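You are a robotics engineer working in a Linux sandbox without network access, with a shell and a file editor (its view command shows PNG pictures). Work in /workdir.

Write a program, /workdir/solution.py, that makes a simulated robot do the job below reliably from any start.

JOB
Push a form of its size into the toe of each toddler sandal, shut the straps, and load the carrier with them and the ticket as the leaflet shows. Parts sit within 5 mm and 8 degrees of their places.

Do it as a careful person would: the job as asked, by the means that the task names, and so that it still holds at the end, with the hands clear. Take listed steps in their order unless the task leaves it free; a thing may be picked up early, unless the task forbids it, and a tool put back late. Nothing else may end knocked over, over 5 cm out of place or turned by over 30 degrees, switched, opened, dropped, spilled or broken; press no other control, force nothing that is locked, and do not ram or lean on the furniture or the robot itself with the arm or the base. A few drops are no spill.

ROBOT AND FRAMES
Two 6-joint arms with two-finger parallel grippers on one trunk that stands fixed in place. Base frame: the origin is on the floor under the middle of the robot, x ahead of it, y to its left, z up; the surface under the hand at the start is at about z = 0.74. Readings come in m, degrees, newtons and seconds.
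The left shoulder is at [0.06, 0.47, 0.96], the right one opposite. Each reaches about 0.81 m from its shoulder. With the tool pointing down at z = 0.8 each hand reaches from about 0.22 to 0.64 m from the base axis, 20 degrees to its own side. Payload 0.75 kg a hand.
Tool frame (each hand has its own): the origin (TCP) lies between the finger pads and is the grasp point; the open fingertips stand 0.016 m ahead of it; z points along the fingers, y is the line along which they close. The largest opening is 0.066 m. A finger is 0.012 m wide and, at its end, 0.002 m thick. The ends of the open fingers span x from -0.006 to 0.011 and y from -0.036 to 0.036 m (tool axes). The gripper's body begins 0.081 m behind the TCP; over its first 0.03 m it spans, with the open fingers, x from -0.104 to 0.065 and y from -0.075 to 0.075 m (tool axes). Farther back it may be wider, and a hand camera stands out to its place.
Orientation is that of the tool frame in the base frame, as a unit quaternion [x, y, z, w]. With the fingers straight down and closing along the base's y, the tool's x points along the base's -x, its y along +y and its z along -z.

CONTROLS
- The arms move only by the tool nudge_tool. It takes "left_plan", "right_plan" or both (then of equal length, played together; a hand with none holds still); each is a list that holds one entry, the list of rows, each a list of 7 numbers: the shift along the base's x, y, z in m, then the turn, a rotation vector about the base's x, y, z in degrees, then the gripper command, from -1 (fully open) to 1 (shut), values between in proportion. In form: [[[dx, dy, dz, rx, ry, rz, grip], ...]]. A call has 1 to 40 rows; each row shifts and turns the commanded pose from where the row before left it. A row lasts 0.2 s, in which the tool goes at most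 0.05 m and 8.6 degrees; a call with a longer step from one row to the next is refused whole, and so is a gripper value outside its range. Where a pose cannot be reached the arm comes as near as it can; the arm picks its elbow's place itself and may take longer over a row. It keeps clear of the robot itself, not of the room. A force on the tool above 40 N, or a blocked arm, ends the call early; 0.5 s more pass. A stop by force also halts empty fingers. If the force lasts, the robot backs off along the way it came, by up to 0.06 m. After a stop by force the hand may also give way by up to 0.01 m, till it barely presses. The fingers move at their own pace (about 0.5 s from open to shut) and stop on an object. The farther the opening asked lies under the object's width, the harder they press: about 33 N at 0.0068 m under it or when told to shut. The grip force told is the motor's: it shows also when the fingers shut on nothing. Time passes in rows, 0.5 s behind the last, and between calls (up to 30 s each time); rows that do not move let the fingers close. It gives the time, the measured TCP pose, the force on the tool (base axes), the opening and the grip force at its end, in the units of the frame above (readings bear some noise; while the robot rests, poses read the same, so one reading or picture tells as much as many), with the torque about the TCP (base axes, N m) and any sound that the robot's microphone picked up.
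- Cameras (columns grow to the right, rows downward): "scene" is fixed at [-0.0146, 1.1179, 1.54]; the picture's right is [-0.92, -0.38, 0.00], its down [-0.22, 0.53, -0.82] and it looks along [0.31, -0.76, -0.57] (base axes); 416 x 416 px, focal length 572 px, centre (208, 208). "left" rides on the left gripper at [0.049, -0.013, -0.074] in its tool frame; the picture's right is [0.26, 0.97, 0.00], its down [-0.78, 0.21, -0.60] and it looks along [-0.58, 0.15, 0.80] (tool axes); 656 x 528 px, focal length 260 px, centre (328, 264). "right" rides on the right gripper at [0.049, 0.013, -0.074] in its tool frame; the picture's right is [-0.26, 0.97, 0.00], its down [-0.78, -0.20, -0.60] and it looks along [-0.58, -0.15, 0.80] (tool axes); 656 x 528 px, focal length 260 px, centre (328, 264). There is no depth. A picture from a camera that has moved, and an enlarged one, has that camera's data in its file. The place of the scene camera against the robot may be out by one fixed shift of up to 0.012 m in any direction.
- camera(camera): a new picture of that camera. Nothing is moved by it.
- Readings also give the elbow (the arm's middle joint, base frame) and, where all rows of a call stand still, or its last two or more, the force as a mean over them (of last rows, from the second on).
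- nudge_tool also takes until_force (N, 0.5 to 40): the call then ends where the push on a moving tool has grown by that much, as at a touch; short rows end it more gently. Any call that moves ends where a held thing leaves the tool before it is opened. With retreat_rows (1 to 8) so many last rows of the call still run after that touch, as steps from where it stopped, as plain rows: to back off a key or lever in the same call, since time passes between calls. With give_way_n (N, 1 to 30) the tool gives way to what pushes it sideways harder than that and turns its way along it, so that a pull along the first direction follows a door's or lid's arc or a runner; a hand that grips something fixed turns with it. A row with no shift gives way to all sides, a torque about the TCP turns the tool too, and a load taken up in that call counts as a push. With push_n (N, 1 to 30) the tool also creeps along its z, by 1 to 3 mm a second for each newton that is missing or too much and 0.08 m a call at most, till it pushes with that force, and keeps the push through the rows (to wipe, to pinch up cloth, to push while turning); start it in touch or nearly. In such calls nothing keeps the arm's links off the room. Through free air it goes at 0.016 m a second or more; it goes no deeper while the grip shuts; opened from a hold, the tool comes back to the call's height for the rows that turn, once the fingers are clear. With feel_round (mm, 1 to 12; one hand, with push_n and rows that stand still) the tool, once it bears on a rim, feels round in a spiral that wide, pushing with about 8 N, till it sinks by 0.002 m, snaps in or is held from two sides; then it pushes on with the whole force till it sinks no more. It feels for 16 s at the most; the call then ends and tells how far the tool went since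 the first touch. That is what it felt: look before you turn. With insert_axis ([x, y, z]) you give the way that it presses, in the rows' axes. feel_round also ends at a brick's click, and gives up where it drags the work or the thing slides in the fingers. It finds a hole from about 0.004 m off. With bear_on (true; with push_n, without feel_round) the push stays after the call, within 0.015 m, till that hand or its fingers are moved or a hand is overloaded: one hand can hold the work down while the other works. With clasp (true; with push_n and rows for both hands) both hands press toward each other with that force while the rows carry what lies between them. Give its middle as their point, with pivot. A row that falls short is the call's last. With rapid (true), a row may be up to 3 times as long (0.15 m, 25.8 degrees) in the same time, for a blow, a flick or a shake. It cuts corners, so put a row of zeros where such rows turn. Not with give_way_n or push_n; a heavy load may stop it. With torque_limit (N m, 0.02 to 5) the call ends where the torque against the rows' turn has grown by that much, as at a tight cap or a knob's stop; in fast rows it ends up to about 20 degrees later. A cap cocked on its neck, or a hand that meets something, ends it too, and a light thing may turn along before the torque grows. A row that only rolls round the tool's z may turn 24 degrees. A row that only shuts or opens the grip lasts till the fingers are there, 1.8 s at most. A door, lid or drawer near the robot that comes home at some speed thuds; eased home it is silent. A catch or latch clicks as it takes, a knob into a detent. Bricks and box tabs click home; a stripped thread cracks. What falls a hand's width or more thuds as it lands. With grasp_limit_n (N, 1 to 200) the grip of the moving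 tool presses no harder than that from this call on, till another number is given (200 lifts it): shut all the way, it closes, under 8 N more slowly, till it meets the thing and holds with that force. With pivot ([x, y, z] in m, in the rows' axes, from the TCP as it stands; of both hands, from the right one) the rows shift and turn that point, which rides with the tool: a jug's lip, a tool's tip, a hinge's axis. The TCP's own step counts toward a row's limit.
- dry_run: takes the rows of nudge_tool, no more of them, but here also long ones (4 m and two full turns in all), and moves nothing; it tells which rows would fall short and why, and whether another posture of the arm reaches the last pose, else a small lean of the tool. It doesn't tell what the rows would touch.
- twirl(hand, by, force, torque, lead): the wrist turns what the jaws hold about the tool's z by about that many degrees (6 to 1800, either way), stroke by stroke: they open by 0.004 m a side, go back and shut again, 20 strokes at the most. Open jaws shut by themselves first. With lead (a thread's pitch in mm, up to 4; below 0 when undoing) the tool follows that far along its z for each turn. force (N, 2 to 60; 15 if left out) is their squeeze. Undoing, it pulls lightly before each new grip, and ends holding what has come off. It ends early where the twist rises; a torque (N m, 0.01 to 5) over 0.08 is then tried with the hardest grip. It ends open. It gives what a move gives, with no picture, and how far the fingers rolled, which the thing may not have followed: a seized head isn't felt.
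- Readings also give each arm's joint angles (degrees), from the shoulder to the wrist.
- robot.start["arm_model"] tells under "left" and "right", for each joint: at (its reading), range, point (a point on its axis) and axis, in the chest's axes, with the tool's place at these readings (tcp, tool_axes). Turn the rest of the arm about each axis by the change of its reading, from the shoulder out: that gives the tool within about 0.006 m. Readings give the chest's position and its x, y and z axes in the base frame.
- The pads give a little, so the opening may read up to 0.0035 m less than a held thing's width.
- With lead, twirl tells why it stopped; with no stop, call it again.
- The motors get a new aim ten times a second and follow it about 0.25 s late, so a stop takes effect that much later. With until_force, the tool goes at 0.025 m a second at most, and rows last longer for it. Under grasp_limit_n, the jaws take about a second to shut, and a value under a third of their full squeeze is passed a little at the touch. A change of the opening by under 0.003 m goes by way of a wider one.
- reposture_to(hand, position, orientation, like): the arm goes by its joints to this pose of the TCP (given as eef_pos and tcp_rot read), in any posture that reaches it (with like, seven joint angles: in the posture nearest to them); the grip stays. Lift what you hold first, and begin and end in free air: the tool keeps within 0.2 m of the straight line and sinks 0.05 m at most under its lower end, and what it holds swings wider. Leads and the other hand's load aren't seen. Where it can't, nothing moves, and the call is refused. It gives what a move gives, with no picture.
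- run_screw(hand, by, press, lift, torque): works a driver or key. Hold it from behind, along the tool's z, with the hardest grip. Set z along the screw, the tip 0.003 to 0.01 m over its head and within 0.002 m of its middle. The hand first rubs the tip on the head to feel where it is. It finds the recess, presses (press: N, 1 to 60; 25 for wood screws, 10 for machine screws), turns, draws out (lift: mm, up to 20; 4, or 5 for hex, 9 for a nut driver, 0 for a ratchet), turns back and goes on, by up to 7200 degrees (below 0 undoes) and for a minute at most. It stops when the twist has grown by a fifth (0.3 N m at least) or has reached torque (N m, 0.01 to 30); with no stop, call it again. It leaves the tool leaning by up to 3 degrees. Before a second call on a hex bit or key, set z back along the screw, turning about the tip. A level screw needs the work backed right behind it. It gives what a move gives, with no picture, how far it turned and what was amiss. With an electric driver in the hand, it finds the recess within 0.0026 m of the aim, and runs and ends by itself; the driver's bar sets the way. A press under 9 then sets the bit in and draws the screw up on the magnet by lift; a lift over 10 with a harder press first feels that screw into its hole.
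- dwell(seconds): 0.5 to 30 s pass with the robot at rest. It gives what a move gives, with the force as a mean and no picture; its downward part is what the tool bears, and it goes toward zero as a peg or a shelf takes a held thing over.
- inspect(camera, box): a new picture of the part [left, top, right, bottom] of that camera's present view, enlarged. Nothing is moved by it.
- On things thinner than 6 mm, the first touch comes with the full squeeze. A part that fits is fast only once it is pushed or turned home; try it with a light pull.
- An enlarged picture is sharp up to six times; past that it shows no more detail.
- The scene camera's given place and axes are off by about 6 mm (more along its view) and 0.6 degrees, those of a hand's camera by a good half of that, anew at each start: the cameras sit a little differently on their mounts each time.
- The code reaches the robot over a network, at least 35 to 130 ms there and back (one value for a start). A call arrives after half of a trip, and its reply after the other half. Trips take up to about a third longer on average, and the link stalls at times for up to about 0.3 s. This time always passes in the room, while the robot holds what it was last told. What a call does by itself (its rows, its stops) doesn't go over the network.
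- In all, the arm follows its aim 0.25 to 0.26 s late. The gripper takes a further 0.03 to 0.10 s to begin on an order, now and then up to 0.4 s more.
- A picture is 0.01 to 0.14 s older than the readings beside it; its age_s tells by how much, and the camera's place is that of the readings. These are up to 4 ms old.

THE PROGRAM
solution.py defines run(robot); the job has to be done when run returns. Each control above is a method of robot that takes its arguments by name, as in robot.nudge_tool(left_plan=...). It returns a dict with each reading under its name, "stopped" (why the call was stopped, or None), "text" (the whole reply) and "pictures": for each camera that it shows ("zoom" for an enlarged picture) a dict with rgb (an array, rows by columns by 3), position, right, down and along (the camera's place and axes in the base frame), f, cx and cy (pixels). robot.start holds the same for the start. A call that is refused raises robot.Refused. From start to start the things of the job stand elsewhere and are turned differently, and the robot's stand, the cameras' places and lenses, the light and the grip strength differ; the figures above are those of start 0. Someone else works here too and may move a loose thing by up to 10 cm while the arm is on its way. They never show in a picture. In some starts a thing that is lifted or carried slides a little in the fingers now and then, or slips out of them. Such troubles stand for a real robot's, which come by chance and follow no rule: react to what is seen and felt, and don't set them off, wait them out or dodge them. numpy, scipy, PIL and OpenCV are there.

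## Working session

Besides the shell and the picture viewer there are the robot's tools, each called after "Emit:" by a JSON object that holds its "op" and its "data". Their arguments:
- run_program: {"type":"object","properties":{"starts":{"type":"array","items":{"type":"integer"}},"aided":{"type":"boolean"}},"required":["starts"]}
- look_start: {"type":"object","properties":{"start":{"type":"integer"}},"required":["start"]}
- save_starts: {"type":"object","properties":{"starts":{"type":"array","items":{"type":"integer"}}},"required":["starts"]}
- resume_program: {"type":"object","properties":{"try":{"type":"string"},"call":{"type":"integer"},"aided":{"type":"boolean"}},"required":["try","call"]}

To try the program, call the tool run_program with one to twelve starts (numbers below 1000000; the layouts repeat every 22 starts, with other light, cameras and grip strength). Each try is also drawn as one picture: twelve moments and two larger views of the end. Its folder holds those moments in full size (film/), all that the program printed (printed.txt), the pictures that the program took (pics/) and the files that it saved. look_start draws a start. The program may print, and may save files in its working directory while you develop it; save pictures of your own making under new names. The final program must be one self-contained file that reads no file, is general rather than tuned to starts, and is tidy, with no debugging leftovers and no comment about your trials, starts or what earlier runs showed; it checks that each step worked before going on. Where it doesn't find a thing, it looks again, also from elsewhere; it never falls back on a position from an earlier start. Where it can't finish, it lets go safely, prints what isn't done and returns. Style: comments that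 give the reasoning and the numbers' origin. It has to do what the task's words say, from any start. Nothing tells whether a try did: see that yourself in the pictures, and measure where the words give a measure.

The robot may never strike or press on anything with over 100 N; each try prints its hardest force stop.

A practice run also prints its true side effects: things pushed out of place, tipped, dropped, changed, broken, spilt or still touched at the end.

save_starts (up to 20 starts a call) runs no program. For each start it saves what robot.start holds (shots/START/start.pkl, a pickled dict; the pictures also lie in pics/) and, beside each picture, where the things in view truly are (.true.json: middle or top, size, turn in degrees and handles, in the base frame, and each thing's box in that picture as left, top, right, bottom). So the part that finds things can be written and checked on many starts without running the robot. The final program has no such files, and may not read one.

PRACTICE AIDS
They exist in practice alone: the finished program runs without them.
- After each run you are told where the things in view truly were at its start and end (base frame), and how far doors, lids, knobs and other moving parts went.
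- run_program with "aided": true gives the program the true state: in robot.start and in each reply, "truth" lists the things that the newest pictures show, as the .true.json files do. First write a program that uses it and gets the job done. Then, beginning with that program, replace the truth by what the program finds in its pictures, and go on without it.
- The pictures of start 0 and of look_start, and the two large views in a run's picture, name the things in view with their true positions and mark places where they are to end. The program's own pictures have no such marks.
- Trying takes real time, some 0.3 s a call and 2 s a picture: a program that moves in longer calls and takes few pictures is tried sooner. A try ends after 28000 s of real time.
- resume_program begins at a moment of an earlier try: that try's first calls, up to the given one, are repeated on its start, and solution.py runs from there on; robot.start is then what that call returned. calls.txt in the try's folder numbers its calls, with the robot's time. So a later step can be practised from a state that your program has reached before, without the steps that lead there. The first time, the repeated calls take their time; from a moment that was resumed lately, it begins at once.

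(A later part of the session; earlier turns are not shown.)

```bash
cd /workdir && cat src/p3_view.py src/p4_shapes.py src/p5_fit.py
```

```text
# ---------------------------------------------------------------- pictures

def stated_camera_pose(picture):
    axes = np.c_[picture["right"], picture["down"], picture["along"]]
    return frame(picture["position"], Rotation.from_matrix(axes).as_matrix())


class View:
    """A hand camera's picture, balanced so that the table is (1, 1, 1), with the joint angles it was taken at."""

    def __init__(self, arm, picture, wide):
        self.arm, self.opening = arm, arm.opening
        self.joints = arm.ideal_joints(stated_camera_pose(picture) @ inv(arm.mount))
        self.focal, self.centre = picture["f"], np.array([picture["cx"], picture["cy"]])
        rgb = picture["rgb"].astype(np.float32)
        if wide:
            arm.whites.append(table_colour(rgb))
        self.image = rgb / np.median(arm.whites, axis=0).astype(np.float32)
        self.size = np.array(rgb.shape[1::-1])
        self.pose = arm.camera_pose(self.joints)
        self.tool = arm.tool_pose(self.joints)
        self.fingers = finger_mask(self)

    def project(self, points, pose=None):
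        local = apply(inv(self.pose if pose is None else pose), points)
        return local[..., :2] / np.maximum(local[..., 2:], 0.005) * self.focal + self.centre

    def colours_at(self, points):
        """The colours where the points would show; those outside the picture or behind the fingers are left out."""
        pixels = self.project(points)
        at = pixels[lookup(self.fingers, pixels) == 0].astype(int)
        return self.image[at[:, 1], at[:, 0]]

    def on_plane(self, pixels, z):
        """Where the rays through the pixels meet the level plane at height z."""
        rays = np.c_[(pixels - self.centre) / self.focal, np.ones(len(pixels))] @ self.pose[:3, :3].T
        return self.pose[:3, 3] + rays * (z - self.pose[2, 3]) / np.minimum(rays[:, 2:], -1e-3)


def table_colour(rgb):
    """The typical colour of the bright, nearly grey pixels."""
    pixels = rgb[::4, ::4].reshape(-1, 3)
    level = pixels.mean(axis=1)
    greyish = np.ptp(pixels, axis=1) < 0.22 * level
    if greyish.sum() < 50:
        return np.float32([190, 190, 190])
    return np.median(pixels[greyish & (level >= 0.75 * np.percentile(level[greyish], 97))], axis=0)


def sample(image, pixels):
    """Bilinear values at a two-dimensional array of pixel positions; NaN outside the picture."""
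    at = pixels.astype(np.float32) - 0.5
    return cv2.remap(image, at[..., 0], at[..., 1], cv2.INTER_LINEAR,
                     borderMode=cv2.BORDER_CONSTANT, borderValue=(np.nan,) * 4)


def blueness(image):
    return (image[..., 2] - image[..., 0]) / (image.mean(axis=-1) + 0.1)


def find_edges(view, pixels, normals, reach, inside, outside):
    """Along each normal, the strongest change of colour with `inside` colour before and `outside` colour after it.

    Returns the offsets in pixels and which of them were found.
    """
    steps = np.arange(-round(reach) - 3.5, round(reach) + 3.6, 0.5)
    colours = sample(view.image, pixels[:, None] + steps[:, None] * normals[:, None])
    change = colours[:, 9:-5] - colours[:, 5:-9]
    # Changes of hue count more than those of brightness, which shadows cause too.
    strength = np.sqrt(np.sum(change ** 2, axis=-1) + 12 * np.var(change, axis=-1))
    score = np.nan_to_num(strength * (inside(colours[:, :-14]) & outside(colours[:, 14:])))
    best = np.clip(score.argmax(axis=1), 1, score.shape[1] - 2)
    before, peak, after = (strength[np.arange(len(best)), best + k] for k in (-1, 0, 1))
    offsets = steps[7:-7][best] + 0.25 * np.clip((before - after) / np.minimum(before - 2 * peak + after, -1e-6), -2, 2)
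    found = (score.max(axis=1) > 0.1) & (peak >= before) & (peak >= after) & np.isfinite(offsets)
    return offsets, found


# ---------------------------------------------------------------- the carrier

# The carrier's frame: origin on the table under its middle, x toward the toes, y toward pocket 24 L.
PLATE_HALF, PLATE_CORNER, PLATE_TOP = np.array([0.108, 0.21]), 0.012, 0.012


def plate_outline():
    quarter = np.linspace(0, np.pi / 2, 8)
    arcs = [(PLATE_HALF - PLATE_CORNER) * sign + PLATE_CORNER * np.c_[np.cos(quarter + k * np.pi / 2),
                                                                      np.sin(quarter + k * np.pi / 2)]
            for k, sign in enumerate([(1, 1), (-1, 1), (-1, -1), (1, -1)])]
    points = resample(np.vstack(arcs), 0.005)
    along = unit(np.roll(points, -1, axis=0) - np.roll(points, 1, axis=0))
    return at_height(points, 0), at_height(along, 0), at_height(along[:, ::-1] * (1, -1), 0)


def is_plate(colours):
    return (blueness(colours) > 0.14) & (colours[..., 1] > colours[..., 0])


def is_table(colours):
    level = colours.mean(axis=-1)
    return (level > 0.55) & (np.ptp(colours, axis=-1) < 0.16 * level)


def brightness(colours):
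    return colours.mean(axis=-1)


def rough_carrier_pose(view):
    """The carrier from the largest blue patch; None unless all of it is in the picture."""
    smooth = cv2.GaussianBlur(view.image, (0, 0), 1.2)
    blue = (is_plate(smooth) & (brightness(smooth) > 0.22)).astype(np.uint8)
    outlines, _ = cv2.findContours(cv2.morphologyEx(blue, cv2.MORPH_OPEN, np.ones((5, 5), np.uint8)),
                                   cv2.RETR_EXTERNAL, cv2.CHAIN_APPROX_NONE)
    if not outlines:
        return None
    outline = view.on_plane(max(outlines, key=cv2.contourArea)[:, 0] + 0.5, TABLE + PLATE_TOP)
    (x, y), sides, angle = cv2.minAreaRect(outline[:, :2].astype(np.float32))
    # Before calibration the camera's tilt can stretch the plate by about a fifth.
    if np.abs(np.sort(sides) / (2 * PLATE_HALF) - 1).max() > 0.25:
        return None
    return flat(x, y, (angle + (90 if sides[0] > sides[1] else 0)) * DEG)


def fit_plate(view, carrier, reaches):
    """The camera's pose in the carrier's frame, from the plate's outline.

    Returns that pose and a matrix that turns an error of it into standard deviations,
    or None if too little of the outline fits.
    """
    base, along, outward = plate_outline()
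    guess = inv(carrier) @ view.pose
    x = np.zeros(6)
    for reach in reaches:
        camera = guess @ small_motion(x)
        # Where the plate's side faces the camera, the silhouette is its lower edge.
        hidden = np.sum((camera[:3, 3] - base) * outward, axis=1) < 0
        points = at_height(base, PLATE_TOP * hidden)
        pixels = view.project(points, camera)
        normals = unit(view.project(points + MM * along, camera) - pixels)[:, ::-1] * (1, -1)
        normals *= np.sign(np.sum(normals * (view.project(points + MM * outward, camera) - pixels), axis=1))[:, None]
        offsets, found = find_edges(view, pixels, normals, reach, is_plate, is_table)
        if found.sum() < 40:
            return None
        points, normals, edges = points[found], normals[found], (pixels + offsets[:, None] * normals)[found]

        def misfit(x):
            off = np.sum((view.project(points, guess @ small_motion(x)) - edges) * normals, axis=1)
            return np.r_[off, x * reach / 6 / np.repeat([0.03, 0.1], 3)]

        fit = least_squares(misfit, x, loss="cauchy", f_scale=reach / 6, x_scale=0.01)
        x = fit.x
    good = np.abs(fit.fun[:-6]) < 0.7
    if good.sum() < 40 or good.mean() < 0.7:
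        return None
    # Neighbouring edge points err alike, so each counts as 0.5 px; the arm model itself is good to 0.2 mm and 0.06 degrees.
    spread = 0.5 ** 2 * np.linalg.inv(fit.jac.T @ fit.jac) + np.diag(np.repeat([0.2 * MM, 0.06 * DEG], 3) ** 2)
    return guess @ small_motion(x), np.linalg.inv(np.linalg.cholesky(spread))


def adjust(arms, sightings, carriers):
    """Solve for both arms' errors and the carrier's places so that all sightings of it agree.

    A sighting is (arm, joint angles, index into carriers, camera pose in the carrier's frame, weight).
    Updates arms and carriers in place and returns each sighting's misfit in standard deviations.
    """
    count = len(ERROR_SIZES)

    def unpack(x):
        errors = {arm: x[k * count:(k + 1) * count] * ERROR_SIZES for k, arm in enumerate(arms)}
        return errors, [flat(*place) for place in x[len(arms) * count:].reshape(-1, 3) * 0.01]

    def misfits(x):
        errors, places = unpack(x)
        rows = []
        for arm, joints, index, seen, weight in sightings:
            off = inv(places[index] @ seen) @ arm.camera_pose(joints, errors[arm])
            rows.append(weight @ np.r_[off[:3, 3], cv2.Rodrigues(off[:3, :3])[0][:, 0]])
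        return np.array(rows)

    start = np.r_[np.concatenate([arm.errors / ERROR_SIZES for arm in arms]),
                  np.ravel([(T[0, 3], T[1, 3], yaw_of(T)) for T in carriers]) / 0.01]
    x = least_squares(lambda x: np.r_[misfits(x).ravel(), x[:len(arms) * count]], start, method="lm").x
    errors, carriers[:] = unpack(x)
    for arm in arms:
        arm.errors = errors[arm]
    return np.linalg.norm(misfits(x), axis=1) / np.sqrt(6)


# ---------------------------------------------------------------- shapes

# Things are modelled as unions of convex parts. The numbers (mm) were fitted to outlines in
# calibrated close-ups of size 24; size 21 is the same shape, scaled by the ratio of the lengths.
SCALE = {24: 1.0, 21: 0.895}
FOOTBED = 12.5
BALL = unit(np.array([p for p in itertools.product((-1.0, 0.0, 1.0), repeat=3) if any(p)]))


def rounded(first, last, count, *fullness):
    """An arc of the unit circle, squared off the more the farther `fullness` is above 2."""
    angles = np.linspace(first, last, count) * DEG
    arc = np.c_[np.cos(angles), np.sin(angles)]
    return np.sign(arc) * np.abs(arc) ** (2 / np.array(fullness))


def mirrored(points):
    return np.vstack([points, points[::-1] * (1, -1, 1)])


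def dome(rim, heights, arch, base):
    """Copies of an arch, stood on the points (x, half width) of a rim."""
    return np.array([(x, width * y, base + height * z) for (x, width), height in zip(rim, heights) for y, z in arch])


def box(x, y, z):
    return np.array(list(itertools.product(x, y, z)), float)


# The padded edge of the heel wall, from its front end to the middle of the back.
COLLAR = CubicSpline(range(-3, 4), [(-35.5, 33.4, 46.2), (-58.3, 27.2, 45.3), (-70.5, 17.8, 48.1), (-75.7, 0, 54.6),
                                    (-70.5, -17.8, 48.1), (-58.3, -27.2, 45.3), (-35.5, -33.4, 46.2)])
VAMP_EDGE = 23.6


def sandal_parts(size, foot):
    """Sole, toe cap and three pieces of the heel wall. x points to the toe; foot is 1 for left and -1 for right."""
    rim = np.r_[rounded(0, 90, 15, 3.2, 2.7) * (61.5, 36.2), rounded(95, 180, 15, 2.7, 2.85) * (101.3, 36.2)] + (19.9, 0)
    sole = mirrored(np.vstack([at_height(rim, 0.6), at_height(rim, 13.6)]))
    cap = rounded(0, 90, 12, 3.2, 2.7)
    heights = (36.8 - 11.2 * cap[:, 0]) * cap[:, 1] ** 0.7
    toe = dome(cap * (57.2, 35.5) + (VAMP_EDGE, 0), heights, rounded(0, 180, 13, 3.65, 2.2), 13.6)
    top = COLLAR(np.linspace(-3, 3, 13))
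    bottom = at_height(top * (1.113, 0.98, 1) + (4.1, 0, 0), 16.6)
    heel = [(np.r_[top[k:k + 5], bottom[k:k + 5]][:, None] + 3 * BALL).reshape(-1, 3) for k in (0, 4, 8)]
    for part in sole, toe:      # the toe is drawn toward the inner side
        part[:, 1] -= foot * 4.8 * np.clip((part[:, 0] - 19) / 62.4, 0, 1) ** 2.35
    return [part * SCALE[size] * MM for part in (sole, toe, *heel)]


# The strap is a stiff band on a hinge at the sandal's inner side; its line is given across the sandal, as it stands open.
HINGE, STRAP_OPEN, STRAP_EDGES = np.array([36.0, 21.0]), 95 * DEG, (-2.0, 19.5)
STRAP_LINE = np.array([(36, 21), (52, 21), (68, 27), (79, 42), (82, 58), (77, 75), (62, 88), (45, 89)])
STRAP_TAB = (42, 97)


def strap_points(size, foot, angle, line=STRAP_LINE):
    """Points of the strap's middle line, with the strap open by this angle."""
    across = (line - HINGE) @ rot(2, STRAP_OPEN - angle)[:2, :2].T + HINGE
    return np.c_[np.full(len(line), np.mean(STRAP_EDGES)), across * (-foot, 1)] * SCALE[size] * MM


def strap_parts(size, foot, angle):
    line = strap_points(size, foot, angle)
    edges = box(np.subtract(STRAP_EDGES, np.mean(STRAP_EDGES)) * SCALE[size], (-1, 1), (-1, 1)) * MM
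    return [(line[k:k + 2, None] + edges).reshape(-1, 3) for k in range(len(line) - 1)]


FORM_HALF_LENGTH, FORM_HEIGHT = 37.5, 34.5


def form_parts(size):
    """A form is one shell: x points to its nose, and its open rear leans back to the lip."""
    nose = rounded(0, 90, 12, 2.2)
    arch = np.array([(1, 0), (0.61, 0.65), (0.48, 0.85), (0.31, 0.96), (0, 1)])
    arch = np.r_[arch, arch[-2::-1] * (-1, 1)]
    front = dome(nose * (43.5, 25.6) - (6, 0), (29.4 - 6.6 * nose[:, 0]) * nose[:, 1] ** 0.62, arch, 0)
    rear = np.c_[-20.4 - 17.1 * arch[:, 1], arch * (25.6, FORM_HEIGHT)]
    return [np.vstack([front, rear]) * SCALE[size] * MM]


# A finger's cross-section (mm, tool axes) by the height above the TCP, measured in side views:
# height, least x, greatest x, inner face and outer face from half the opening.
FINGER = np.array([(-16, -4, 8, 0, 2), (0, -10, 11, 1.4, 8.5), (20, -19, 16, 3, 19.5), (30, -23, 19, 4, 25),
                   (45, -30, 27, 5, 27), (70, -30, 27, 5, 27)], float)


def finger_parts(opening):
    points = np.vstack([box((x0, x1), (inner, outer), [-h]) for h, x0, x1, inner, outer in FINGER]) * MM
    return [(points + (0, opening / 2, 0)) * (1, side, 1) for side in (1, -1)]


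# ---------------------------------------------------------------- fitting outlines

def hull_of(view, points):
    return cv2.convexHull(view.project(points).astype(np.float32))[:, 0]


def covered(view, parts, grow=0):
    """Mask of the pixels that convex parts (given in the table's frame) cover."""
    mask = np.zeros(view.size[::-1], np.uint8)
    for part in parts:
        hull = np.round(hull_of(view, part).clip(-2e4, 2e4) - 0.5).astype(np.int32)
        cv2.fillConvexPoly(mask, hull, 1)
        if grow:
            cv2.polylines(mask, [hull], True, 1, 2 * grow)
    return mask


def lookup(mask, pixels, beyond=1):
    """The mask's values at the pixels, and `beyond` outside the picture."""
    at = np.floor(pixels).astype(int)
    inside = np.all((at >= 0) & (at < mask.shape[::-1]), axis=1)
    values = np.full(len(at), beyond, mask.dtype)
    values[inside] = mask[at[inside, 1], at[inside, 0]]
    return values


def finger_mask(view):
    pieces = [apply(view.tool, finger[k:k + 8]) for finger in finger_parts(view.opening) for k in range(0, 20, 4)]
    return covered(view, pieces, grow=int(view.focal / 80))


def outline(view, parts, spacing):
    """Points on the silhouette of a union of convex parts, their pixels and the outward normals."""
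    points, normals = [], []
    for part in parts:
        pixels = view.project(part).astype(np.float32)
        corners = cv2.convexHull(pixels, returnPoints=False)[:, 0]
        following = np.roll(corners, -1)
        sides = pixels[following] - pixels[corners]
        ends = np.r_[0, np.cumsum(np.linalg.norm(sides, axis=1))]
        at = np.arange(spacing / 2, min(ends[-1], 3000 * spacing), spacing)
        k = np.searchsorted(ends, at) - 1
        share = ((at - ends[k]) / (ends[k + 1] - ends[k]))[:, None]
        points.append((1 - share) * part[corners[k]] + share * part[following[k]])
        normals.append(unit(sides[k])[:, ::-1] * (1, -1))
    points, normals = np.vstack(points), np.vstack(normals)
    pixels = view.project(points)
    free = lookup(covered(view, parts), pixels + 3 * normals) == 0
    return points[free], pixels[free], normals[free]


ON_TABLE = np.array([0.03, 0.03, 1e-5, 1e-5, 1e-5, 0.5])


def fit_outline(views, parts, pose, colours, reaches, freedom=ON_TABLE, about=None, hiding=()):
    """Move a shape until its silhouette lies on the edges in the views.

    colours: tests for the thing's colour and its background's. reaches: how far (mm) to search in each round.
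    freedom: how far the thing may be off along and round the axes of the frame `about` (its own by default).
    hiding: convex parts of other things that may cover it.
    Returns the pose, the share of the visible outline that fits, and that outline's length.
    """
    about = pose if about is None else about
    masks = [view.fingers | covered(view, hiding, grow=int(view.focal / 100)) for view in views]
    x = np.zeros(6)
    for reach in reaches:
        motion = about @ small_motion(x) @ inv(about)
        placed = [apply(motion @ pose, part) for part in parts]
        rows, visible = [], 0
        for view, mask in zip(views, masks):
            pixel = np.linalg.norm(view.pose[:3, 3] - (motion @ pose)[:3, 3]) / view.focal
            points, pixels, normals = outline(view, placed, max(2 * MM / pixel, 2))
            seen = lookup(mask, pixels) == 0
            if not seen.any():
                continue
            visible += seen.sum()
            points, pixels, normals = points[seen], pixels[seen], normals[seen]
            offsets, found = find_edges(view, pixels, normals, max(reach * MM / pixel, 1.5), *colours)
            # An edge and the camera span a plane, in which the shape's point should lie.
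            edges = (pixels + offsets[:, None] * normals - view.centre)[found] / view.focal
            planes = unit(np.c_[normals[found], -np.sum(edges * normals[found], axis=1)]) @ view.pose[:3, :3].T
            noise = np.hypot(0.4 * MM, 0.4 * pixel)       # the shapes' error, and the edges'
            rows.append(np.c_[apply(inv(motion @ about), points[found]), planes @ about[:3, :3],
                              planes @ (view.pose[:3, 3] - about[:3, 3]), np.full(len(planes), noise)])
        rows = np.vstack(rows + [np.zeros((0, 8))])
        if len(rows) < 8:
            return pose, 0.0, 0.0
        points, planes, levels, noise = rows[:, :3], rows[:, 3:6], rows[:, 6], rows[:, 7]
        for _ in range(5):
            turned = points @ exp_rot(x[3:]).T
            misfit = np.sum((turned + x[:3]) * planes, axis=1) - levels
            # Neighbouring points err alike, so that about ten of them count as one.
            weights = 0.1 / (noise ** 2 + (0.15 * reach * MM) ** 2) / (1 + (misfit / (noise + 0.15 * reach * MM)) ** 2)
            slopes = np.c_[planes, np.cross(turned, planes)]
            x = x - np.linalg.solve(slopes.T * weights @ slopes + np.diag(freedom ** -2.0),
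                                    slopes.T @ (weights * misfit) + x / freedom ** 2)
    share = np.sum(np.abs(misfit) < 2.5 * noise) / visible
    return about @ small_motion(x) @ inv(about) @ pose, share, visible * 2 * MM


def pinkness(colours):
    return (colours[..., 0] - colours[..., 1]) / (brightness(colours) + 0.1)


def is_pink(colours):
    return (pinkness(colours) > 0.08) & (colours[..., 2] > colours[..., 1])


def is_yellow(colours):
    return (blueness(colours) < -0.08) & (colours[..., 1] - colours[..., 2] > 0.6 * (colours[..., 0] - colours[..., 1]))


def is_orange(colours):
    return (pinkness(colours) > 0.16) & (colours[..., 2] - colours[..., 1] < 0.1 * (colours[..., 0] - colours[..., 1])) & ~is_yellow(colours)


def is_dark(colours):
    return brightness(colours) < 0.36


def is_not_dark(colours):
    return brightness(colours) > 0.4


def is_not_orange(colours):
    return ~is_orange(colours)


def is_ground(colours):
    """Table or plate, also in shadow."""
    return (brightness(colours) > 0.1) & (pinkness(colours) < 0.06) & (blueness(colours) > -0.06)


SANDAL_COLOUR = {24: is_pink, 21: is_yellow}
```

```bash
cd /workdir && cat src/p6_things.py
```

```text
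# ---------------------------------------------------------------- room to move

# The hand behind the fingers (mm, tool axes), measured in pictures of one hand taken by the other:
# rail, camera, camera bracket, motor, wrist. Each is grown by 4 mm, since it swings more than the tips do.
HAND_BODY = [box((x0 - 4, x1 + 4), (-y - 4, y + 4), (4 - near, -4 - far)) * MM for x0, x1, y, near, far in [
    (-30, 22, 75, 68, 90), (22, 66, 25, 62, 100), (-120, -42, 25, 92, 145), (-42, 28, 32, 90, 200), (-45, 45, 45, 160, 245)]]
TIP_EDGE = mm((-4, 0, 16), (8, 0, 16))


class Solid:
    """A union of convex parts, kept as their face planes."""

    def __init__(self, parts=()):
        self.corners, self.faces = np.vstack([np.zeros((0, 3)), *parts]), []
        for part in parts:
            planes = ConvexHull(part).equations
            alike = np.triu(planes[:, :3] @ planes[:, :3].T > 0.997, 1).any(axis=0)
            self.faces.append(planes[~alike].astype(np.float32))

    def joined(self, other, pose):
        both = Solid()
        both.corners = np.vstack([self.corners, apply(pose, other.corners)])
        both.faces = self.faces + [(planes @ inv(pose)).astype(np.float32) for planes in other.faces]
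        return both

    def lowest(self, poses):
        poses = np.asarray(poses)
        return (poses[..., 2, :3] @ self.corners.T).min(axis=-1) + poses[..., 2, 3]

    def room(self, poses, beads, enough=0.03):
        """At each pose, the distance to the nearest of the beads (x, y, z, radius), up to `enough`."""
        shape, poses = np.shape(poses)[:-2], np.reshape(poses, (-1, 4, 4))
        room = np.full(len(poses), enough)
        low, high = self.corners.min(axis=0) - enough, self.corners.max(axis=0) + enough
        for first in range(0, len(poses), 50):
            some = poses[first:first + 50]
            local = ((beads[:, :3] - some[:, None, :3, 3]) @ some[:, :3, :3]).astype(np.float32)
            which, bead = np.nonzero(np.all((local > low) & (local < high), axis=-1))
            points = np.vstack([local[which, bead].T, np.ones(len(bead), np.float32)])
            distances = np.min([(planes @ points).max(axis=0) for planes in self.faces], axis=0)
            np.minimum.at(room, first + which, distances - beads[bead, 3])
        return room.reshape(shape)


@functools.lru_cache(None)
def hand_solid(opening_mm):
    fingers = finger_parts(opening_mm * MM)
    return Solid([piece for finger in fingers for piece in (finger[:8], finger[4:])] + HAND_BODY)


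def hand(opening):
    return hand_solid(round(opening / MM))


BODY = Solid(HAND_BODY)


def beads(line, radius, step):
    """Balls (x, y, z, radius) strung along a polyline."""
    points = resample(np.asarray(line, float), step, closed=False)
    return np.c_[points, np.full(len(points), radius)]


def ring(half_x, half_y, z):
    return [(x * half_x, y * half_y, z) for x, y in [(1, 1), (-1, 1), (-1, -1), (1, -1), (1, 1)]]


def tips_at(point, R):
    """The tool's pose with the lower corner of the fingertips' edge at the point; near upright, its middle."""
    share = np.clip(0.5 - 3 * R[2, 0], 0, 1)
    return frame(point - R @ (TIP_EDGE[0] + share * (TIP_EDGE[1] - TIP_EDGE[0])), R)


def leaning(lean, turned):
    """The tips swung toward +x by `lean`, with the hand's camera facing +x or, if `turned`, -x."""
    return pointing(np.pi, -lean) if turned else pointing(0, lean)


def awkwardness(lean, turned):
    """A hand is best tilted some 20 degrees with its camera underneath: the long bracket is then out of the way."""
    return abs((-lean if turned else lean) - 20 * DEG) / (40 * DEG)


# ---------------------------------------------------------------- things

class Thing:
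    """Something on the table: its outline, beads that fill it for clearances, and the holds it offers.

    A hold is a tool pose in the thing's frame. `colours` tests for the thing and for its background.
    `pale` and `deep` are points that look whitish and that do not; they tell its two ends apart.
    """
    name, pose, parts, own_beads, colours, pale, deep = "", None, (), None, None, None, None
    holds, hold_costs = None, None
    rest = 0.0      # the height of its origin above what it stands on

    def offer(self, holds):
        """Of these (hold, cost), keep those in which the hand's body is well off the table."""
        self.holds, self.hold_costs = map(np.array, zip(*(entry for entry in holds if BODY.lowest(entry[0]) > 8 * MM)))

    @property
    def beads(self):
        return np.c_[apply(self.pose, self.own_beads[:, :3]), self.own_beads[:, 3]]

    @property
    def bulk(self):
        return self.parts

    @property
    def placed(self):
        return [apply(self.pose, part) for part in self.bulk]

    @property
    def middle(self):
        corners = np.vstack(self.parts)
        return (corners.min(axis=0) + corners.max(axis=0)) / 2

    @property
    def radius(self):
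        return np.linalg.norm(np.vstack(self.bulk) - self.middle, axis=1).max()

    def solid(self):
        return Solid(self.bulk)

    def colours_in(self, views, points):
        return np.vstack([view.colours_at(apply(self.pose, points)) for view in views])

    def evidence(self, views):
        """What speaks for this pose besides the silhouette."""
        if self.pale is None:
            return 0
        pale, deep = (self.colours_in(views, points).min(axis=1) for points in (self.pale, self.deep))
        return 0.4 * (pale.mean() - deep.mean()) if len(pale) and len(deep) else 0

    def at(self, pose):
        moved = copy.copy(self)
        moved.pose = pose
        return moved


class Sandal(Thing):
    approach_opening, grip_force, held_opening = 0.026, 200, (0.002, 0.009)

    def __init__(self, size, foot, pose=None):
        self.size, self.foot, self.pose, self.scale = size, foot, pose, SCALE[size]
        self.name = f"sandal {size} {'L' if foot > 0 else 'R'}"
        self.parts, self.strap, self.form = sandal_parts(size, foot), STRAP_OPEN, None
        self.colours = SANDAL_COLOUR[size], is_ground
        collar = COLLAR(np.linspace(-3, 3, 25))
        seam = at_height(collar * (1.113, 0.98, 1) + (4.1, 0, 0), 16.6)
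        arch = rounded(0, 180, 25, 3.65, 2.2)
        lines = [beads(collar, 3, 4), beads([collar[0], seam[0]], 3, 3), beads([collar[-1], seam[-1]], 3, 3),
                 beads((2 * collar + seam) / 3, 1.5, 7), beads((collar + 2 * seam) / 3, 1.5, 7),
                 beads([(-80, 0, 36), (-92, 0, 43)], 6, 5),                                     # pull tab
                 *[beads([(0, y, 19), (18, y, 19)], 2.5, 4) for y in (-35, 35)],                # hinge and catch
                 beads(np.c_[np.full(25, VAMP_EDGE + 1), arch * (34, 37.5) + (0, 13.6)], 1.7, 3)]
        self.pale = collar * self.scale * MM
        self.deep = np.vstack([box((-40, -20, 0), (-12, 12), [FOOTBED]), box((62, 68), (-12, 0, 12), [32])]) * self.scale * MM
        sole, toe = self.parts[:2]
        self.body_beads = np.vstack([np.vstack(lines) * self.scale * MM,
                                     np.c_[np.vstack([sole[30:90], toe[:-13:2]]), np.zeros(132)]])
        # One finger inside the heel wall and one outside, 16 mm down from its edge: a thin wall between
        # flat pads can take the full squeeze, and neither strap nor toe is covered.
        holds = []
        for place, lean, turned in itertools.product((-2.45, 2.45, -1.7, 1.7), np.arange(-50, 51, 10) * DEG, (0, 1)):
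            along = COLLAR(place, 1) * np.sign(place)
            R = rot(2, np.arctan2(along[1], along[0])) @ leaning(lean, turned)
            pinched = frame(COLLAR(place) * self.scale * MM - mm(0, 0, 8), R)
            holds.append((backed(pinched, 7 * MM), awkwardness(lean, turned) + (abs(place) < 2) * 1.5))
        self.offer(holds)

    @property
    def own_beads(self):
        line = strap_points(self.size, self.foot, self.strap, np.vstack([STRAP_LINE, STRAP_TAB]))
        return np.vstack([self.body_beads] + [beads(line + mm(x * self.scale, 0, 0), 1.5 * MM, 4 * MM) for x in (-9.5, 0, 9.5)])

    @property
    def bulk(self):
        return self.parts + strap_parts(self.size, self.foot, self.strap)


class Form(Thing):
    # The walls slope, so that a hard squeeze shoots the form out of the fingers.
    grip_force = 8

    def __init__(self, size, pose=None):
        self.size, self.pose, self.scale, self.name = size, pose, SCALE[size], f"form {size}"
        self.parts, self.width = form_parts(size), 0.0516 * SCALE[size]
        self.colours = is_dark, is_not_dark
        self.approach_opening = self.width + 0.013
        self.held_opening = self.width - 0.0045, self.width + 0.002
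        self.pale = box((-34, -31, -28), (-3, 0, 3), [33]) * self.scale * MM        # the size label
        self.deep = box((22, 26, 30), (-4, 0, 4), [14]) * self.scale * MM
        shell = self.parts[0]
        self.own_beads = np.vstack([np.c_[shell, np.zeros(len(shell))], beads(shell[-9:], 0, 2.5 * MM)])
        # Across the widest place, just above the rim, where the walls are steepest.
        self.offer((tips_at(mm(-4 * self.scale, 0, 2), leaning(lean, turned)), awkwardness(lean, turned))
                   for lean in np.arange(-45, 46, 5) * DEG for turned in (0, 1) if awkwardness(lean, turned) < 1.05)


class Ticket(Thing):
    """The origin is at the middle of the lower edge, x square to the card. Both faces are printed alike."""
    name, approach_opening, grip_force, held_opening = "ticket", FULL_OPENING, 12, (0.038, 0.056)
    parts, rest = [box((-1, 1), (-27, 27), (0, 75)) * MM], 0.0075      # in its stand
    own_beads = np.vstack([beads([(0, -26, z), (0, 26, z)], 1, 6) for z in np.linspace(1, 74, 12)]) * MM

    def __init__(self, pose=None):
        self.pose, self.colours = pose, (is_orange, is_not_orange)
        # By the side edges: only so can the hand lie back toward its shoulder, which the far stand needs.
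        self.offer((frame(mm(0, 0, z), pointing((face + skew) * DEG, lean * DEG)), abs(skew) / 10 + abs(lean - 40) / 40 + (z - 62) / 10)
                   for face in (0, 180) for skew in range(-30, 31, 5) for lean in range(10, 71, 5) for z in (62, 69))

    def evidence(self, views):
        """The blue stand shows under it."""
        colours = self.colours_in(views, box((-20, 0, 20), (-35, 35), [0]) * MM)
        return 0.6 * is_plate(colours).mean() - 0.2 if len(colours) else 0


class Stand(Thing):
    name = "ticket stand"
    colours = is_plate, is_table
    parts = [box((-25, 25), (-40, 40), (0, 8)) * MM, box((-9, 9), (-32, 32), (0, 24)) * MM]
    own_beads = np.vstack([beads(ring(25, 40, 8), 0, 7), beads(ring(9, 32, 24), 0, 7)]) * MM


class Carrier(Thing):
    name, colours = "carrier", (is_plate, is_table)
    # Where the sandals' origins and the ticket's lower edge belong, measured in calibrated close-ups.
    pockets = {(24, 1): frame(mm(-12, 157.5, 7)), (24, -1): frame(mm(-12, 45.5, 7)),
               (21, 1): frame(mm(-20.2, -58, 7)), (21, -1): frame(mm(-20.2, -158.5, 7))}
    slot, holder_top = frame(mm(89.3, -111.3, 12)), 0.028
    holder = box((80.3, 98.3), (-143.3, -79.3), (12, 28)) * MM
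    parts = [np.vstack([at_height(plate_outline()[0][::2], z) for z in (0, PLATE_TOP)]), holder]
    own_beads = np.vstack([beads(ring(108, 210, 12), 0, 7), beads(np.add(ring(9, 32, 28), (89.3, -111.3, 0)), 0, 5)]) * MM

    @property
    def holder_beads(self):
        return self.beads[self.own_beads[:, 2] > PLATE_TOP + MM]

    def place_of(self, sandal):
        return self.pose @ self.pockets[sandal.size, sandal.foot]


# ---------------------------------------------------------------- finding things

class Patch:
    """What a view shows round a point, redrawn as a map on the level plane through it."""

    def __init__(self, view, centre, cells, cell):
        self.eye, self.level, self.cell = view.pose[:3, 3], centre[2], cell
        self.size, self.corner = np.array([cells, cells]), centre[:2] - cells * cell / 2
        x, y = np.meshgrid(*(self.corner[:, None] + (np.arange(cells) + 0.5) * cell))
        pixels = view.project(np.dstack([x, y, np.full_like(x, self.level)]))
        self.seen = lookup(view.fingers, pixels.reshape(-1, 2)).reshape(cells, cells) == 0
        self.colours = np.nan_to_num(sample(view.image, pixels))

    def project(self, points):
        rays = points - self.eye
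        return (self.eye[:2] + rays[:, :2] * (self.level - self.eye[2]) / np.minimum(rays[:, 2:], -0.01) - self.corner) / self.cell


def search(views, guesses, slack):
    """Slide the silhouette of each guess (a thing at a pose; all about one place) over the views, by up to `slack`.

    Returns each guess's best (score, thing), the best first. A silhouette that is full of the thing's
    colour in all views, with none of it round about, scores 1.
    """
    first = guesses[0]
    cell, centre = first.radius / 30, apply(first.pose, first.middle)
    border = int(slack / cell) + 1
    patches = [Patch(view, centre, 90 + 2 * border, cell) for view in views]
    maps = [[(test(patch.colours) & patch.seen).astype(np.float32) for test in first.colours] for patch in patches]
    found = []
    for thing in guesses:
        scores, shown, parts = 0, 0, thing.placed
        for patch, (own, ground) in zip(patches, maps):
            inside = covered(patch, parts)[border:-border, border:-border].astype(np.float32)
            around = cv2.dilate(inside, np.ones((11, 11), np.uint8)) - inside
            inside, around = inside / max(inside.sum(), 1), around / max(around.sum(), 1)
            scores += cv2.matchTemplate(own - ground / 2, inside, cv2.TM_CCORR) - cv2.matchTemplate(own, around, cv2.TM_CCORR)
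            shown += np.sum(inside * patch.seen[border:-border, border:-border])
        _, score, _, at = cv2.minMaxLoc(scores / max(shown, 1))
        thing = thing.at(shifted(thing.pose, np.r_[np.subtract(at, border) * cell, 0]))
        found.append((score + thing.evidence(views), thing))
    return sorted(found, key=lambda entry: -entry[0])


def shown(view, thing):
    """The share of the thing that is in the picture and not behind the fingers."""
    return np.mean(lookup(view.fingers, view.project(thing.beads[:, :3])) == 0)


def blobs(view, thing):
    """Where on the table there are patches of the thing's colour that are about as large as it."""
    mask = (thing.colours[0](cv2.GaussianBlur(view.image, (0, 0), 1)) & (view.fingers == 0)).astype(np.uint8)
    _, _, stats, centres = cv2.connectedComponentsWithStats(cv2.morphologyEx(mask, cv2.MORPH_CLOSE, np.ones((5, 5), np.uint8)))
    radius = thing.radius
    for area, place in zip(stats[1:, cv2.CC_STAT_AREA], view.on_plane(centres[1:], TABLE + thing.rest + thing.middle[2])):
        span = radius * view.focal / apply(inv(view.pose), place)[2]
        # Only within the arms' reach, and not on the robot's own platform.
        if 0.15 < area / span ** 2 < 5 and 0.2 < place[0] < 0.85 and abs(place[1]) < 0.7:
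            yield place[:2]


def identify(views, kinds, pose, hiding=(), turns=24):
    """Which of the kinds stands with its middle near the pose's origin, and how: the best few (score, thing)."""
    guesses = [thing.at(pose @ frame(R=rot(2, 2 * np.pi * k / turns)) @ frame(-thing.middle * (1, 1, 0)))
               for thing in kinds for k in range(turns)]
    views = sorted((view for view in views if shown(view, guesses[0]) > 0.5),
                   key=lambda view: gap(view.pose, pose)[0] - shown(view, guesses[0]))[:3]
    distinct = []
    for score, thing in search(views, guesses, 0.03) if views else []:
        if score > 0.3 and all(thing.name != other.name or gap(thing.pose, other.pose)[1] > 40 * DEG for other in distinct):
            distinct.append(thing)
    found = []
    for thing in distinct[:4]:
        fitted, share, _ = fit_outline(views, thing.parts, thing.pose, thing.colours, (8, 5, 3), hiding=hiding)
        found.append((search(views, [thing.at(fitted)], 0)[0][0] + share / 2, thing.at(fitted)))
    return sorted(found, key=lambda entry: -entry[0])
```

```bash
cd /workdir && cat src/p7_plan.py
```

```text
# ---------------------------------------------------------------- planning

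# Choices are made by cost: 1 is about a 20 degree tilt of the hand, a joint at the end of its range, or 3.5 mm of room.
STOP_COST = 3           # of putting a thing down on the way, to take it up anew
CLEAR_HEIGHT = 0.125    # above the table: over the open straps, which are the tallest things
PUSH_OPENING = 0.014    # the two fingertips then bear on either side of the form's lip and keep it straight
FORM_HOME = 39.9        # how far (mm, size 24) the form's middle is ahead of the sandal's when it is home
FORM_ATTITUDES = [(roll * DEG, pitch * DEG) for roll in (16, 9, 0, -7, 22) for pitch in (9, 18, 0)]


def risk(room):
    """The cost of passing something this closely; the hand's scatter is about a millimetre."""
    return 10 * np.exp(-np.maximum(room, -0.01) / (1.5 * MM))


def strain(arm, ways):
    """For each row of poses, a cost for coming near the ends of the working range; infinite beyond them."""
    margin = arm.margin(ways).min(axis=-1)
    return np.where(margin > 0.5 * DEG, np.exp(-margin / (4 * DEG)), np.inf)


def approach(T):
    """The way out from a hold: up till the tips are free, then back along the fingers, so that the camera sees the thing."""
    return np.stack([T, raised(T, 0.012), raised(T, 0.025), backed(raised(T, 0.025), 0.04)], axis=-3)


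def way_out(solid, T, obstacles, axes, rise):
    """Climb from T in small steps, each time stepping aside (along `axes`) to where there is most room.

    Returns the poses and the least room on the way. Backward, it is the way in.
    """
    sidesteps = np.array(list(itertools.product((0, -2, 2, -4, -6), (0, -1, 1), [3.0]))) * MM
    penalty = 0.12 * np.linalg.norm(sidesteps[:, :2], axis=1)
    way, least = [T], solid.room(T, obstacles, 0.012)
    while way[-1][2, 3] < T[2, 3] + rise and least > -2 * MM:
        options = np.repeat(way[-1][None], len(sidesteps), axis=0)
        options[:, :3, 3] += sidesteps @ axes.T
        room = solid.room(options, obstacles, 0.008)
        best = np.argmax(room - penalty)
        way.append(options[best])
        least = min(least, room[best])
    return way, least


def first_touch(solid, T, direction, beads):
    """The pose at which the solid first touches the beads, coming along the direction through T."""
    line = np.array([shifted(T, step * np.asarray(direction)) for step in np.arange(-0.03, 0.02, 0.5 * MM)])
    return line[np.argmin(np.maximum(solid.room(line, beads, 0.003), 0))]


def spread_out(poses, points):
    """Where the points lie, seen from above, with each of the poses."""
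    return points @ poses[:, :2, :3].transpose(0, 2, 1) + poses[:, None, :2, 3]


def within(corners, points, margin):
    """Whether the points lie in the convex hull of the corners, seen from above and widened by the margin."""
    edges = ConvexHull(corners[:, :2]).equations
    return np.all(points[..., :2] @ edges[:, :2].T + edges[:, 2] < margin, axis=-1)


def slants(headings, leans, sides):
    """Hand orientations (from angles in degrees) with their costs."""
    return [(pointing(heading * DEG, lean * DEG, side * DEG), abs(lean - 10) / 50 + abs(side) / 40)
            for heading, lean, side in itertools.product(headings, leans, sides)]


class Planner:
    """Chooses arms, holds and ways, from where the things are believed to be."""

    def __init__(self, arms):
        self.arms, self.carrier, self.stand, self.ticket = arms, Carrier(), Stand(), Ticket()
        self.sandals = [Sandal(*key) for key in Carrier.pockets]
        self.forms = [Form(sandal.size) for sandal in self.sandals]
        self.load = []                  # what rides on the carrier
        self.leaflet_foot = np.inf
        self.floor = None               # points where things have stood: between them there is surely table

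    @property
    def things(self):
        return [thing for thing in [self.carrier, self.stand, self.ticket, *self.sandals, *self.forms] if thing.pose is not None]

    def obstacles(self, *without, near=None):
        found = np.vstack([np.zeros((0, 4))] + [thing.beads for thing in self.things if thing not in without])
        return found if near is None else found[np.linalg.norm(found[:, :3] - near[:3, 3], axis=1) < 0.3]

    def move_carrier(self, pose):
        motion = pose @ inv(self.carrier.pose)
        for thing in [self.carrier] + self.load:
            thing.pose = motion @ thing.pose

    @contextlib.contextmanager
    def supposing(self):
        """Try out changes to the things, and undo them afterward."""
        before, load = [(thing, dict(vars(thing))) for thing in self.things], list(self.load)
        try:
            yield
        finally:
            self.load = load
            for thing, state in before:
                thing.__dict__ = state

    # -- getting about

    def past_leaflet(self, solid, poses):
        """How far the solid sticks out beyond a plane that leans back by 25 degrees, in front of the leaflet."""
        normal = np.array([1, 0, -np.tan(25 * DEG)])
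        levels = normal @ np.asarray(poses)[..., :3, :]
        return (levels[..., :3] @ solid.corners.T).max(axis=-1) + levels[..., 3] - normal @ (self.leaflet_foot, 0, TABLE)

    def overhead(self, arm, solid, T, height):
        """Poses from T up to where the solid is `height` above the table, then back from the leaflet."""
        up = raised(T, max(TABLE + height - solid.lowest(T), 0))
        inward = unit((arm.shoulder - up[:3, 3]) * (1, 1, 0))
        up = next((U for U in (shifted(up, inward * step) for step in (0, 0.01, 0.025, 0.05)) if arm.margin(U) > 0), up)
        return [up, shifted(up, (-max(self.past_leaflet(solid, up) + 0.015, 0), 0, 0))]

    def route(self, arm, solid, goal, obstacles, least_height):
        """Joint angles up, across and down to the goal, no higher than it takes to pass everything by 20 mm."""
        start = arm.goal
        for height in np.arange(least_height, 0.3, 0.012):
            out, back = (self.overhead(arm, solid, T, height) for T in (start, goal))
            try:
                legs = arm.straight_path(start, out, 0.015), arm.straight_path(goal, [goal] + back, 0.015)
            except Failed:
                continue
            across = arm.joint_path(legs[0][-1], legs[1][-1])
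            poses = [arm.tool_pose(q) for q in across]
            if (solid.lowest(poses).min() > TABLE + least_height - 0.005 and self.past_leaflet(solid, poses).max() < 0.005
                    and solid.room(poses, obstacles).min() > 0.02):
                return legs[0] + across + legs[1][-2::-1]
        raise Failed(f"there is no free way for the {arm.name} arm")

    def viewpoints(self, arm, target, distance, headings=range(-180, 180, 15)):
        """Reachable tool poses, high above the things, whose camera sees the target well clear of the fingers.

        Returns the poses and the lines of sight.
        """
        mount, solid = arm.camera_mount(), hand(FULL_OPENING)
        turns = np.array([R for R, _ in slants(headings, range(-45, 31, 10), range(-30, 31, 10))])
        sights = turns @ mount[:3, :3] @ unit(np.array([0, -0.4, 1]))
        poses = np.array([frame(target - distance * sight - R @ mount[:3, 3], R) for R, sight in zip(turns, sights)])
        usable = ((arm.margin(poses) > 3 * DEG) & (solid.lowest(poses) > TABLE + CLEAR_HEIGHT)
                  & (self.past_leaflet(solid, poses) < -0.015))
        return poses[usable], sights[usable]

    # -- carrying things

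    def reach_costs(self, thing, poses):
        """The cost of each arm (second last axis) and hold (last axis) with the thing at the poses, were it alone."""
        holds = poses[..., None, :, :] @ thing.holds
        ways = np.stack([holds, raised(holds, 0.07), approach(holds)[..., -1, :, :]], axis=-3)
        return np.stack([strain(arm, ways) for arm in self.arms], axis=-2) + thing.hold_costs / 2

    def accesses(self, thing, pose, wanted=True):
        """For each arm and hold, the cost of taking the thing up from this pose or putting it down there."""
        costs = np.where(wanted, self.reach_costs(thing, pose), np.inf)
        usable = np.isfinite(costs).any(axis=0)
        obstacles = np.vstack([self.obstacles(thing, near=pose), thing.at(pose).beads])
        room = hand(thing.approach_opening).room(approach(pose @ thing.holds[usable]), obstacles, 0.012).min(axis=1, initial=1)
        costs[:, usable] += np.where(room > 1.5 * MM, risk(room), np.inf)
        return costs

    def stops(self, thing):
        """Free places to put a thing down on the way, and the room round them."""
        poses = np.array([flat(x, y, yaw * DEG) for x in np.arange(0.24, 0.7, 0.025) for y in np.arange(-0.55, 0.56, 0.025)
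                          for yaw in range(0, 360, 30)]) @ frame(-thing.middle * (1, 1, 0))
        feet = spread_out(poses, thing.parts[0][::3])
        on_plate = np.all(np.abs(apply(inv(self.carrier.pose), poses[:, :3, 3])[:, :2]) < PLATE_HALF, axis=1)
        usable = within(self.floor, feet, 0.01).all(axis=1) & (feet[..., 0].max(axis=1) < self.leaflet_foot - 0.02)
        on_top = raised(poses[usable & on_plate], PLATE_TOP)
        poses = poses[usable & ~on_plate]
        room = thing.solid.room(poses, self.obstacles(thing)[::3], 0.04)
        if isinstance(thing, Sandal):       # the carrier's top may be the only free place that both arms reach
            on_top = on_top[self.stands_level(thing, on_top)]
            others = np.vstack([self.obstacles(thing, self.carrier)[::3], self.carrier.holder_beads])
            poses, room = np.r_[poses, on_top], np.r_[room, thing.solid.room(on_top, others, 0.04)]
        return poses[room > 0.012], room[room > 0.012]

    def stands_level(self, sandal, poses):
        """Whether the plate between the pockets bears the sole for 20 mm on all sides of its middle."""
        sole = box(np.linspace(-70, 70, 21), np.linspace(-28, 28, 7), [0]) * sandal.scale * MM
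        points = spread_out(inv(self.carrier.pose) @ poses, sole)
        borne = np.all(np.abs(points) < PLATE_HALF - 0.005, axis=-1)
        for other in self.sandals:
            borne &= ~within(apply(Carrier.pockets[other.size, other.foot], other.parts[0][::2]), points, 0.006)
        reaches = np.where(borne[..., None], sole[:, :2] @ rounded(0, 330, 12, 2).T, 0)
        return reaches.max(axis=1).min(axis=1) > 0.02

    def transfer(self, thing, goals):
        """How to bring the thing to its use, given what each arm and hold costs there.

        Returns the cost, the arm and the hold to take it with, and where to put it down on the way (or None).
        """
        picks = self.accesses(thing, thing.pose)
        cost, choice, stop = (picks + goals).min(), picks + goals, None
        if cost > picks.min() + goals.min() + STOP_COST:
            stops, room = self.stops(thing)
            extra = STOP_COST + np.linalg.norm(stops[:, :3, 3] - thing.pose[:3, 3], axis=1) + (0.04 - room) / 0.03
            there = self.reach_costs(thing, stops)
            least = (picks + there).min(axis=(1, 2)) + (there + goals).min(axis=(1, 2)) + extra
            for k in np.argsort(least)[:200]:
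                if least[k] > cost - 0.2:
                    break
                there = self.accesses(thing, stops[k], np.isfinite(picks) | np.isfinite(goals))
                total = (picks + there).min() + (there + goals).min() + extra[k]
                if total < cost:
                    cost, choice, stop = total, picks + there, stops[k]
        arm, index = np.unravel_index(choice.argmin(), choice.shape)
        return cost, self.arms[arm], thing.holds[index], stop

    def insertion(self, arm, form, sandal, hold, limit=15):
        """The cheapest way to bring a held form into the mouth of the toe: (cost, tool poses from the release upward).

        The fingers have to pass between the heel wall's posts and the open strap, which takes the hand
        rolled away from the strap or leaning well back. The form is let go 3 mm above the footbed.
        """
        best = limit, None
        solid = hand(form.width + 2 * MM).joined(form.solid, inv(hold))
        obstacles = self.obstacles(form, near=sandal.pose)
        for roll, pitch in FORM_ATTITUDES:
            R = rot(0, -sandal.foot * roll) @ rot(1, pitch)
            height = FOOTBED * sandal.scale * MM + 3 * MM - form.solid.lowest(frame(R=R))
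            releases = np.array([sandal.pose @ frame(((nose - FORM_HALF_LENGTH) * sandal.scale * MM, y * MM, height), R) @ hold
                                 for nose in (34, 37, 40, 43) for y in (0, -1.5, 1.5)])
            if arm.margin(releases[0]) < 0 or BODY.lowest(releases[0]) < TABLE + PLATE_TOP + 5 * MM:
                continue
            room = solid.room(releases, obstacles, 0.006)
            fuss = abs(roll) / (20 * DEG) + abs(pitch) / (30 * DEG)
            if 2 * risk(room.max()) + fuss > best[0]:
                continue
            way, room = way_out(solid, releases[room.argmax()], obstacles, sandal.pose[:3, :3], 0.054)
            cost = 2 * risk(room) + fuss + strain(arm, way[::3] + [raised(way[-1], 0.02)])
            if cost < best[0]:
                best = cost, way
        return best if best[1] else (np.inf, None)

    def insertions(self, form, sandal):
        """For each arm and hold, the cost of the insertion that it allows; those far above the best are left out."""
        costs = np.full((len(self.arms), len(form.holds)), np.inf)
        for index, k in itertools.product(np.argsort(form.hold_costs), range(len(self.arms))):
            limit = min(costs.min() + STOP_COST + 1, 15)
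            costs[k, index] = self.insertion(self.arms[k], form, sandal, form.holds[index], limit)[0]
        return costs

    # -- strokes with the fingertips

    def stroke(self, pose, tips, orientations, opening, obstacles, onward=(0, 0, 0)):
        """The cheapest arm and orientation to lead the fingertips along points of the frame `pose`: (cost, arm, poses).

        The arm must also be able to go `onward` from the last point, and to lift off.
        """
        offsets = np.array([frame(point) for point in tips])
        ways = pose @ offsets @ np.array([tips_at(np.zeros(3), R) for R, _ in orientations])[:, None]
        last = shifted(ways[:, -1:], onward)
        ends = np.concatenate([raised(ways[:, :1], 0.03), ways, last, raised(last, 0.06)], axis=1)
        costs = np.array([strain(arm, ends) for arm in self.arms]) + [cost for _, cost in orientations]
        costs[:, BODY.lowest(ways).min(axis=1) < TABLE + PLATE_TOP + 5 * MM] = np.inf
        best = np.inf, None, None
        for index in np.argsort(costs.min(axis=0))[:80]:
            if costs[:, index].min() >= best[0]:
                break
            cost = costs[:, index].min() + risk(hand(opening).room(ways[index], obstacles, 0.012).min())
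            if cost < best[0]:
                best = cost, self.arms[costs[:, index].argmin()], ways[index]
        return best

    def form_stroke(self, sandal, form):
        """Down behind the form, and ahead to about where its lip ends up; the tips are 8 mm under the lip's top."""
        lip = (inv(sandal.pose) @ form.pose)[0, 3] / sandal.scale / MM - FORM_HALF_LENGTH
        start = min(lip - 10, -10)
        tips = np.array([(start, 0, 75), (start, 0, 57), (start, 0, 48), (start, 0, 39), (-25, 0, 39), (-10, 0, 39), (4, 0, 39)])
        return self.stroke(sandal.pose, tips[(tips[:, 0] >= start)] * sandal.scale * MM,
                           slants((0, 180), range(-30, 46, 5), range(-30, 31, 10)), PUSH_OPENING, self.obstacles(form, near=sandal.pose))

    def strap_stroke(self, sandal):
        """Down outside the strap, then round its hinge with it, to just over its crown as it lies shut."""
        arc = [HINGE + radius * np.array([np.cos(angle * DEG), np.sin(angle * DEG)])
               for angle, radius in [(52, 68), (70, 66), (90, 65), (110, 64), (125, 64)]]
        outside = 96 + 0.8 * max(sandal.strap - STRAP_OPEN, 0) / DEG
        line = np.array([(outside, 110), (outside, 74), *arc, (-6, 68)])
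        tips = np.c_[np.full(len(line), np.mean(STRAP_EDGES)), line * (-sandal.foot, 1)] * sandal.scale * MM
        obstacles = np.vstack([self.obstacles(sandal, near=sandal.pose), sandal.beads[:len(sandal.body_beads)]])
        return self.stroke(sandal.pose, tips, slants(range(0, 360, 30), range(-20, 51, 10), range(-30, 31, 10)), 0, obstacles)

    def carrier_stroke(self, shift):
        """Push the carrier at its end by a shift (in its own frame); two open fingers keep it from turning."""
        swept = np.array([self.carrier.pose @ frame(share * shift) @ inv(self.carrier.pose) for share in (0.5, 1)])
        others = self.obstacles(self.carrier, *self.load)
        if min(thing.solid.room(swept @ thing.pose, others).min() for thing in [self.carrier] + self.load) < 0.008:
            return np.inf, None, None
        edge = -shift / abs(shift[1]) * PLATE_HALF[1] + (0, 0, 0.005)       # in line with the carrier's middle
        clear = mm(0, -np.sign(shift[1]), 0)
        tips = [edge + 22 * clear + (0, 0, z) for z in (0.09, 0.06, 0.035, 0.015, 0)] + [edge + 12 * clear]
        return self.stroke(self.carrier.pose, tips, slants((-90, 90), range(-40, 46, 5), (-3, 0, 3)), FULL_OPENING,
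                           self.obstacles(self.carrier), self.carrier.pose[:3, :3] @ (shift - 10 * clear))

    # -- where the carrier should stand

    def seating_cost(self, sandal):
        goals = self.accesses(sandal, self.carrier.place_of(sandal))
        return goals.min() + max(self.transfer(sandal, goals)[0] - 3 * STOP_COST, 0) if goals.min() < np.inf else np.inf

    def stuffing_cost(self, sandal):
        """The cost of all that is to be done to the sandal once it is in its pocket."""
        with self.supposing():
            sandal.pose = self.carrier.place_of(sandal)
            form = Form(sandal.size, sandal.pose @ frame(mm(0, 0, FOOTBED * sandal.scale)))
            return self.insertions(form, sandal).min() + self.form_stroke(sandal, form)[0] + self.strap_stroke(sandal)[0]

    def ticket_plan(self):
        """The cost, the arm, the hold and the ticket's pose in the holder; it may face either way."""
        picks = self.accesses(self.ticket, self.ticket.pose)
        places = [self.carrier.pose @ Carrier.slot @ turn for turn in (np.eye(4), HALF_TURN)]
        costs = np.array([picks + self.accesses(self.ticket, place) for place in places])
        place, arm, index = np.unravel_index(costs.argmin(), costs.shape)
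        return costs.min(), self.arms[arm], self.ticket.holds[index], inv(self.carrier.pose) @ places[place]

    def best_shift(self, cost_of, easy):
        """How far to push the carrier along, if the next stage is not easy where it stands.

        Between the arms, the far side of the table is at the very end of their reach.
        """
        best, best_shift = cost_of(), None
        for length, slant, way in itertools.product((25, 50, 75, 100, 130), (0, -0.25, 0.25), (1, -1)) if best > easy else []:
            shift = mm(slant, way, 0) * length
            cost = 1 + 15 * length * MM + 2 * abs(slant)
            if cost + easy / 2 < best and (self.carrier.pose[:3, :3] @ shift)[0] < 0.008:       # not toward the leaflet
                cost += self.carrier_stroke(shift)[0]
                with self.supposing():
                    self.move_carrier(self.carrier.pose @ frame(shift))
                    if cost + easy / 2 < best and (cost := cost + cost_of()) < best:
                        best, best_shift = cost, shift
        return best_shift
```

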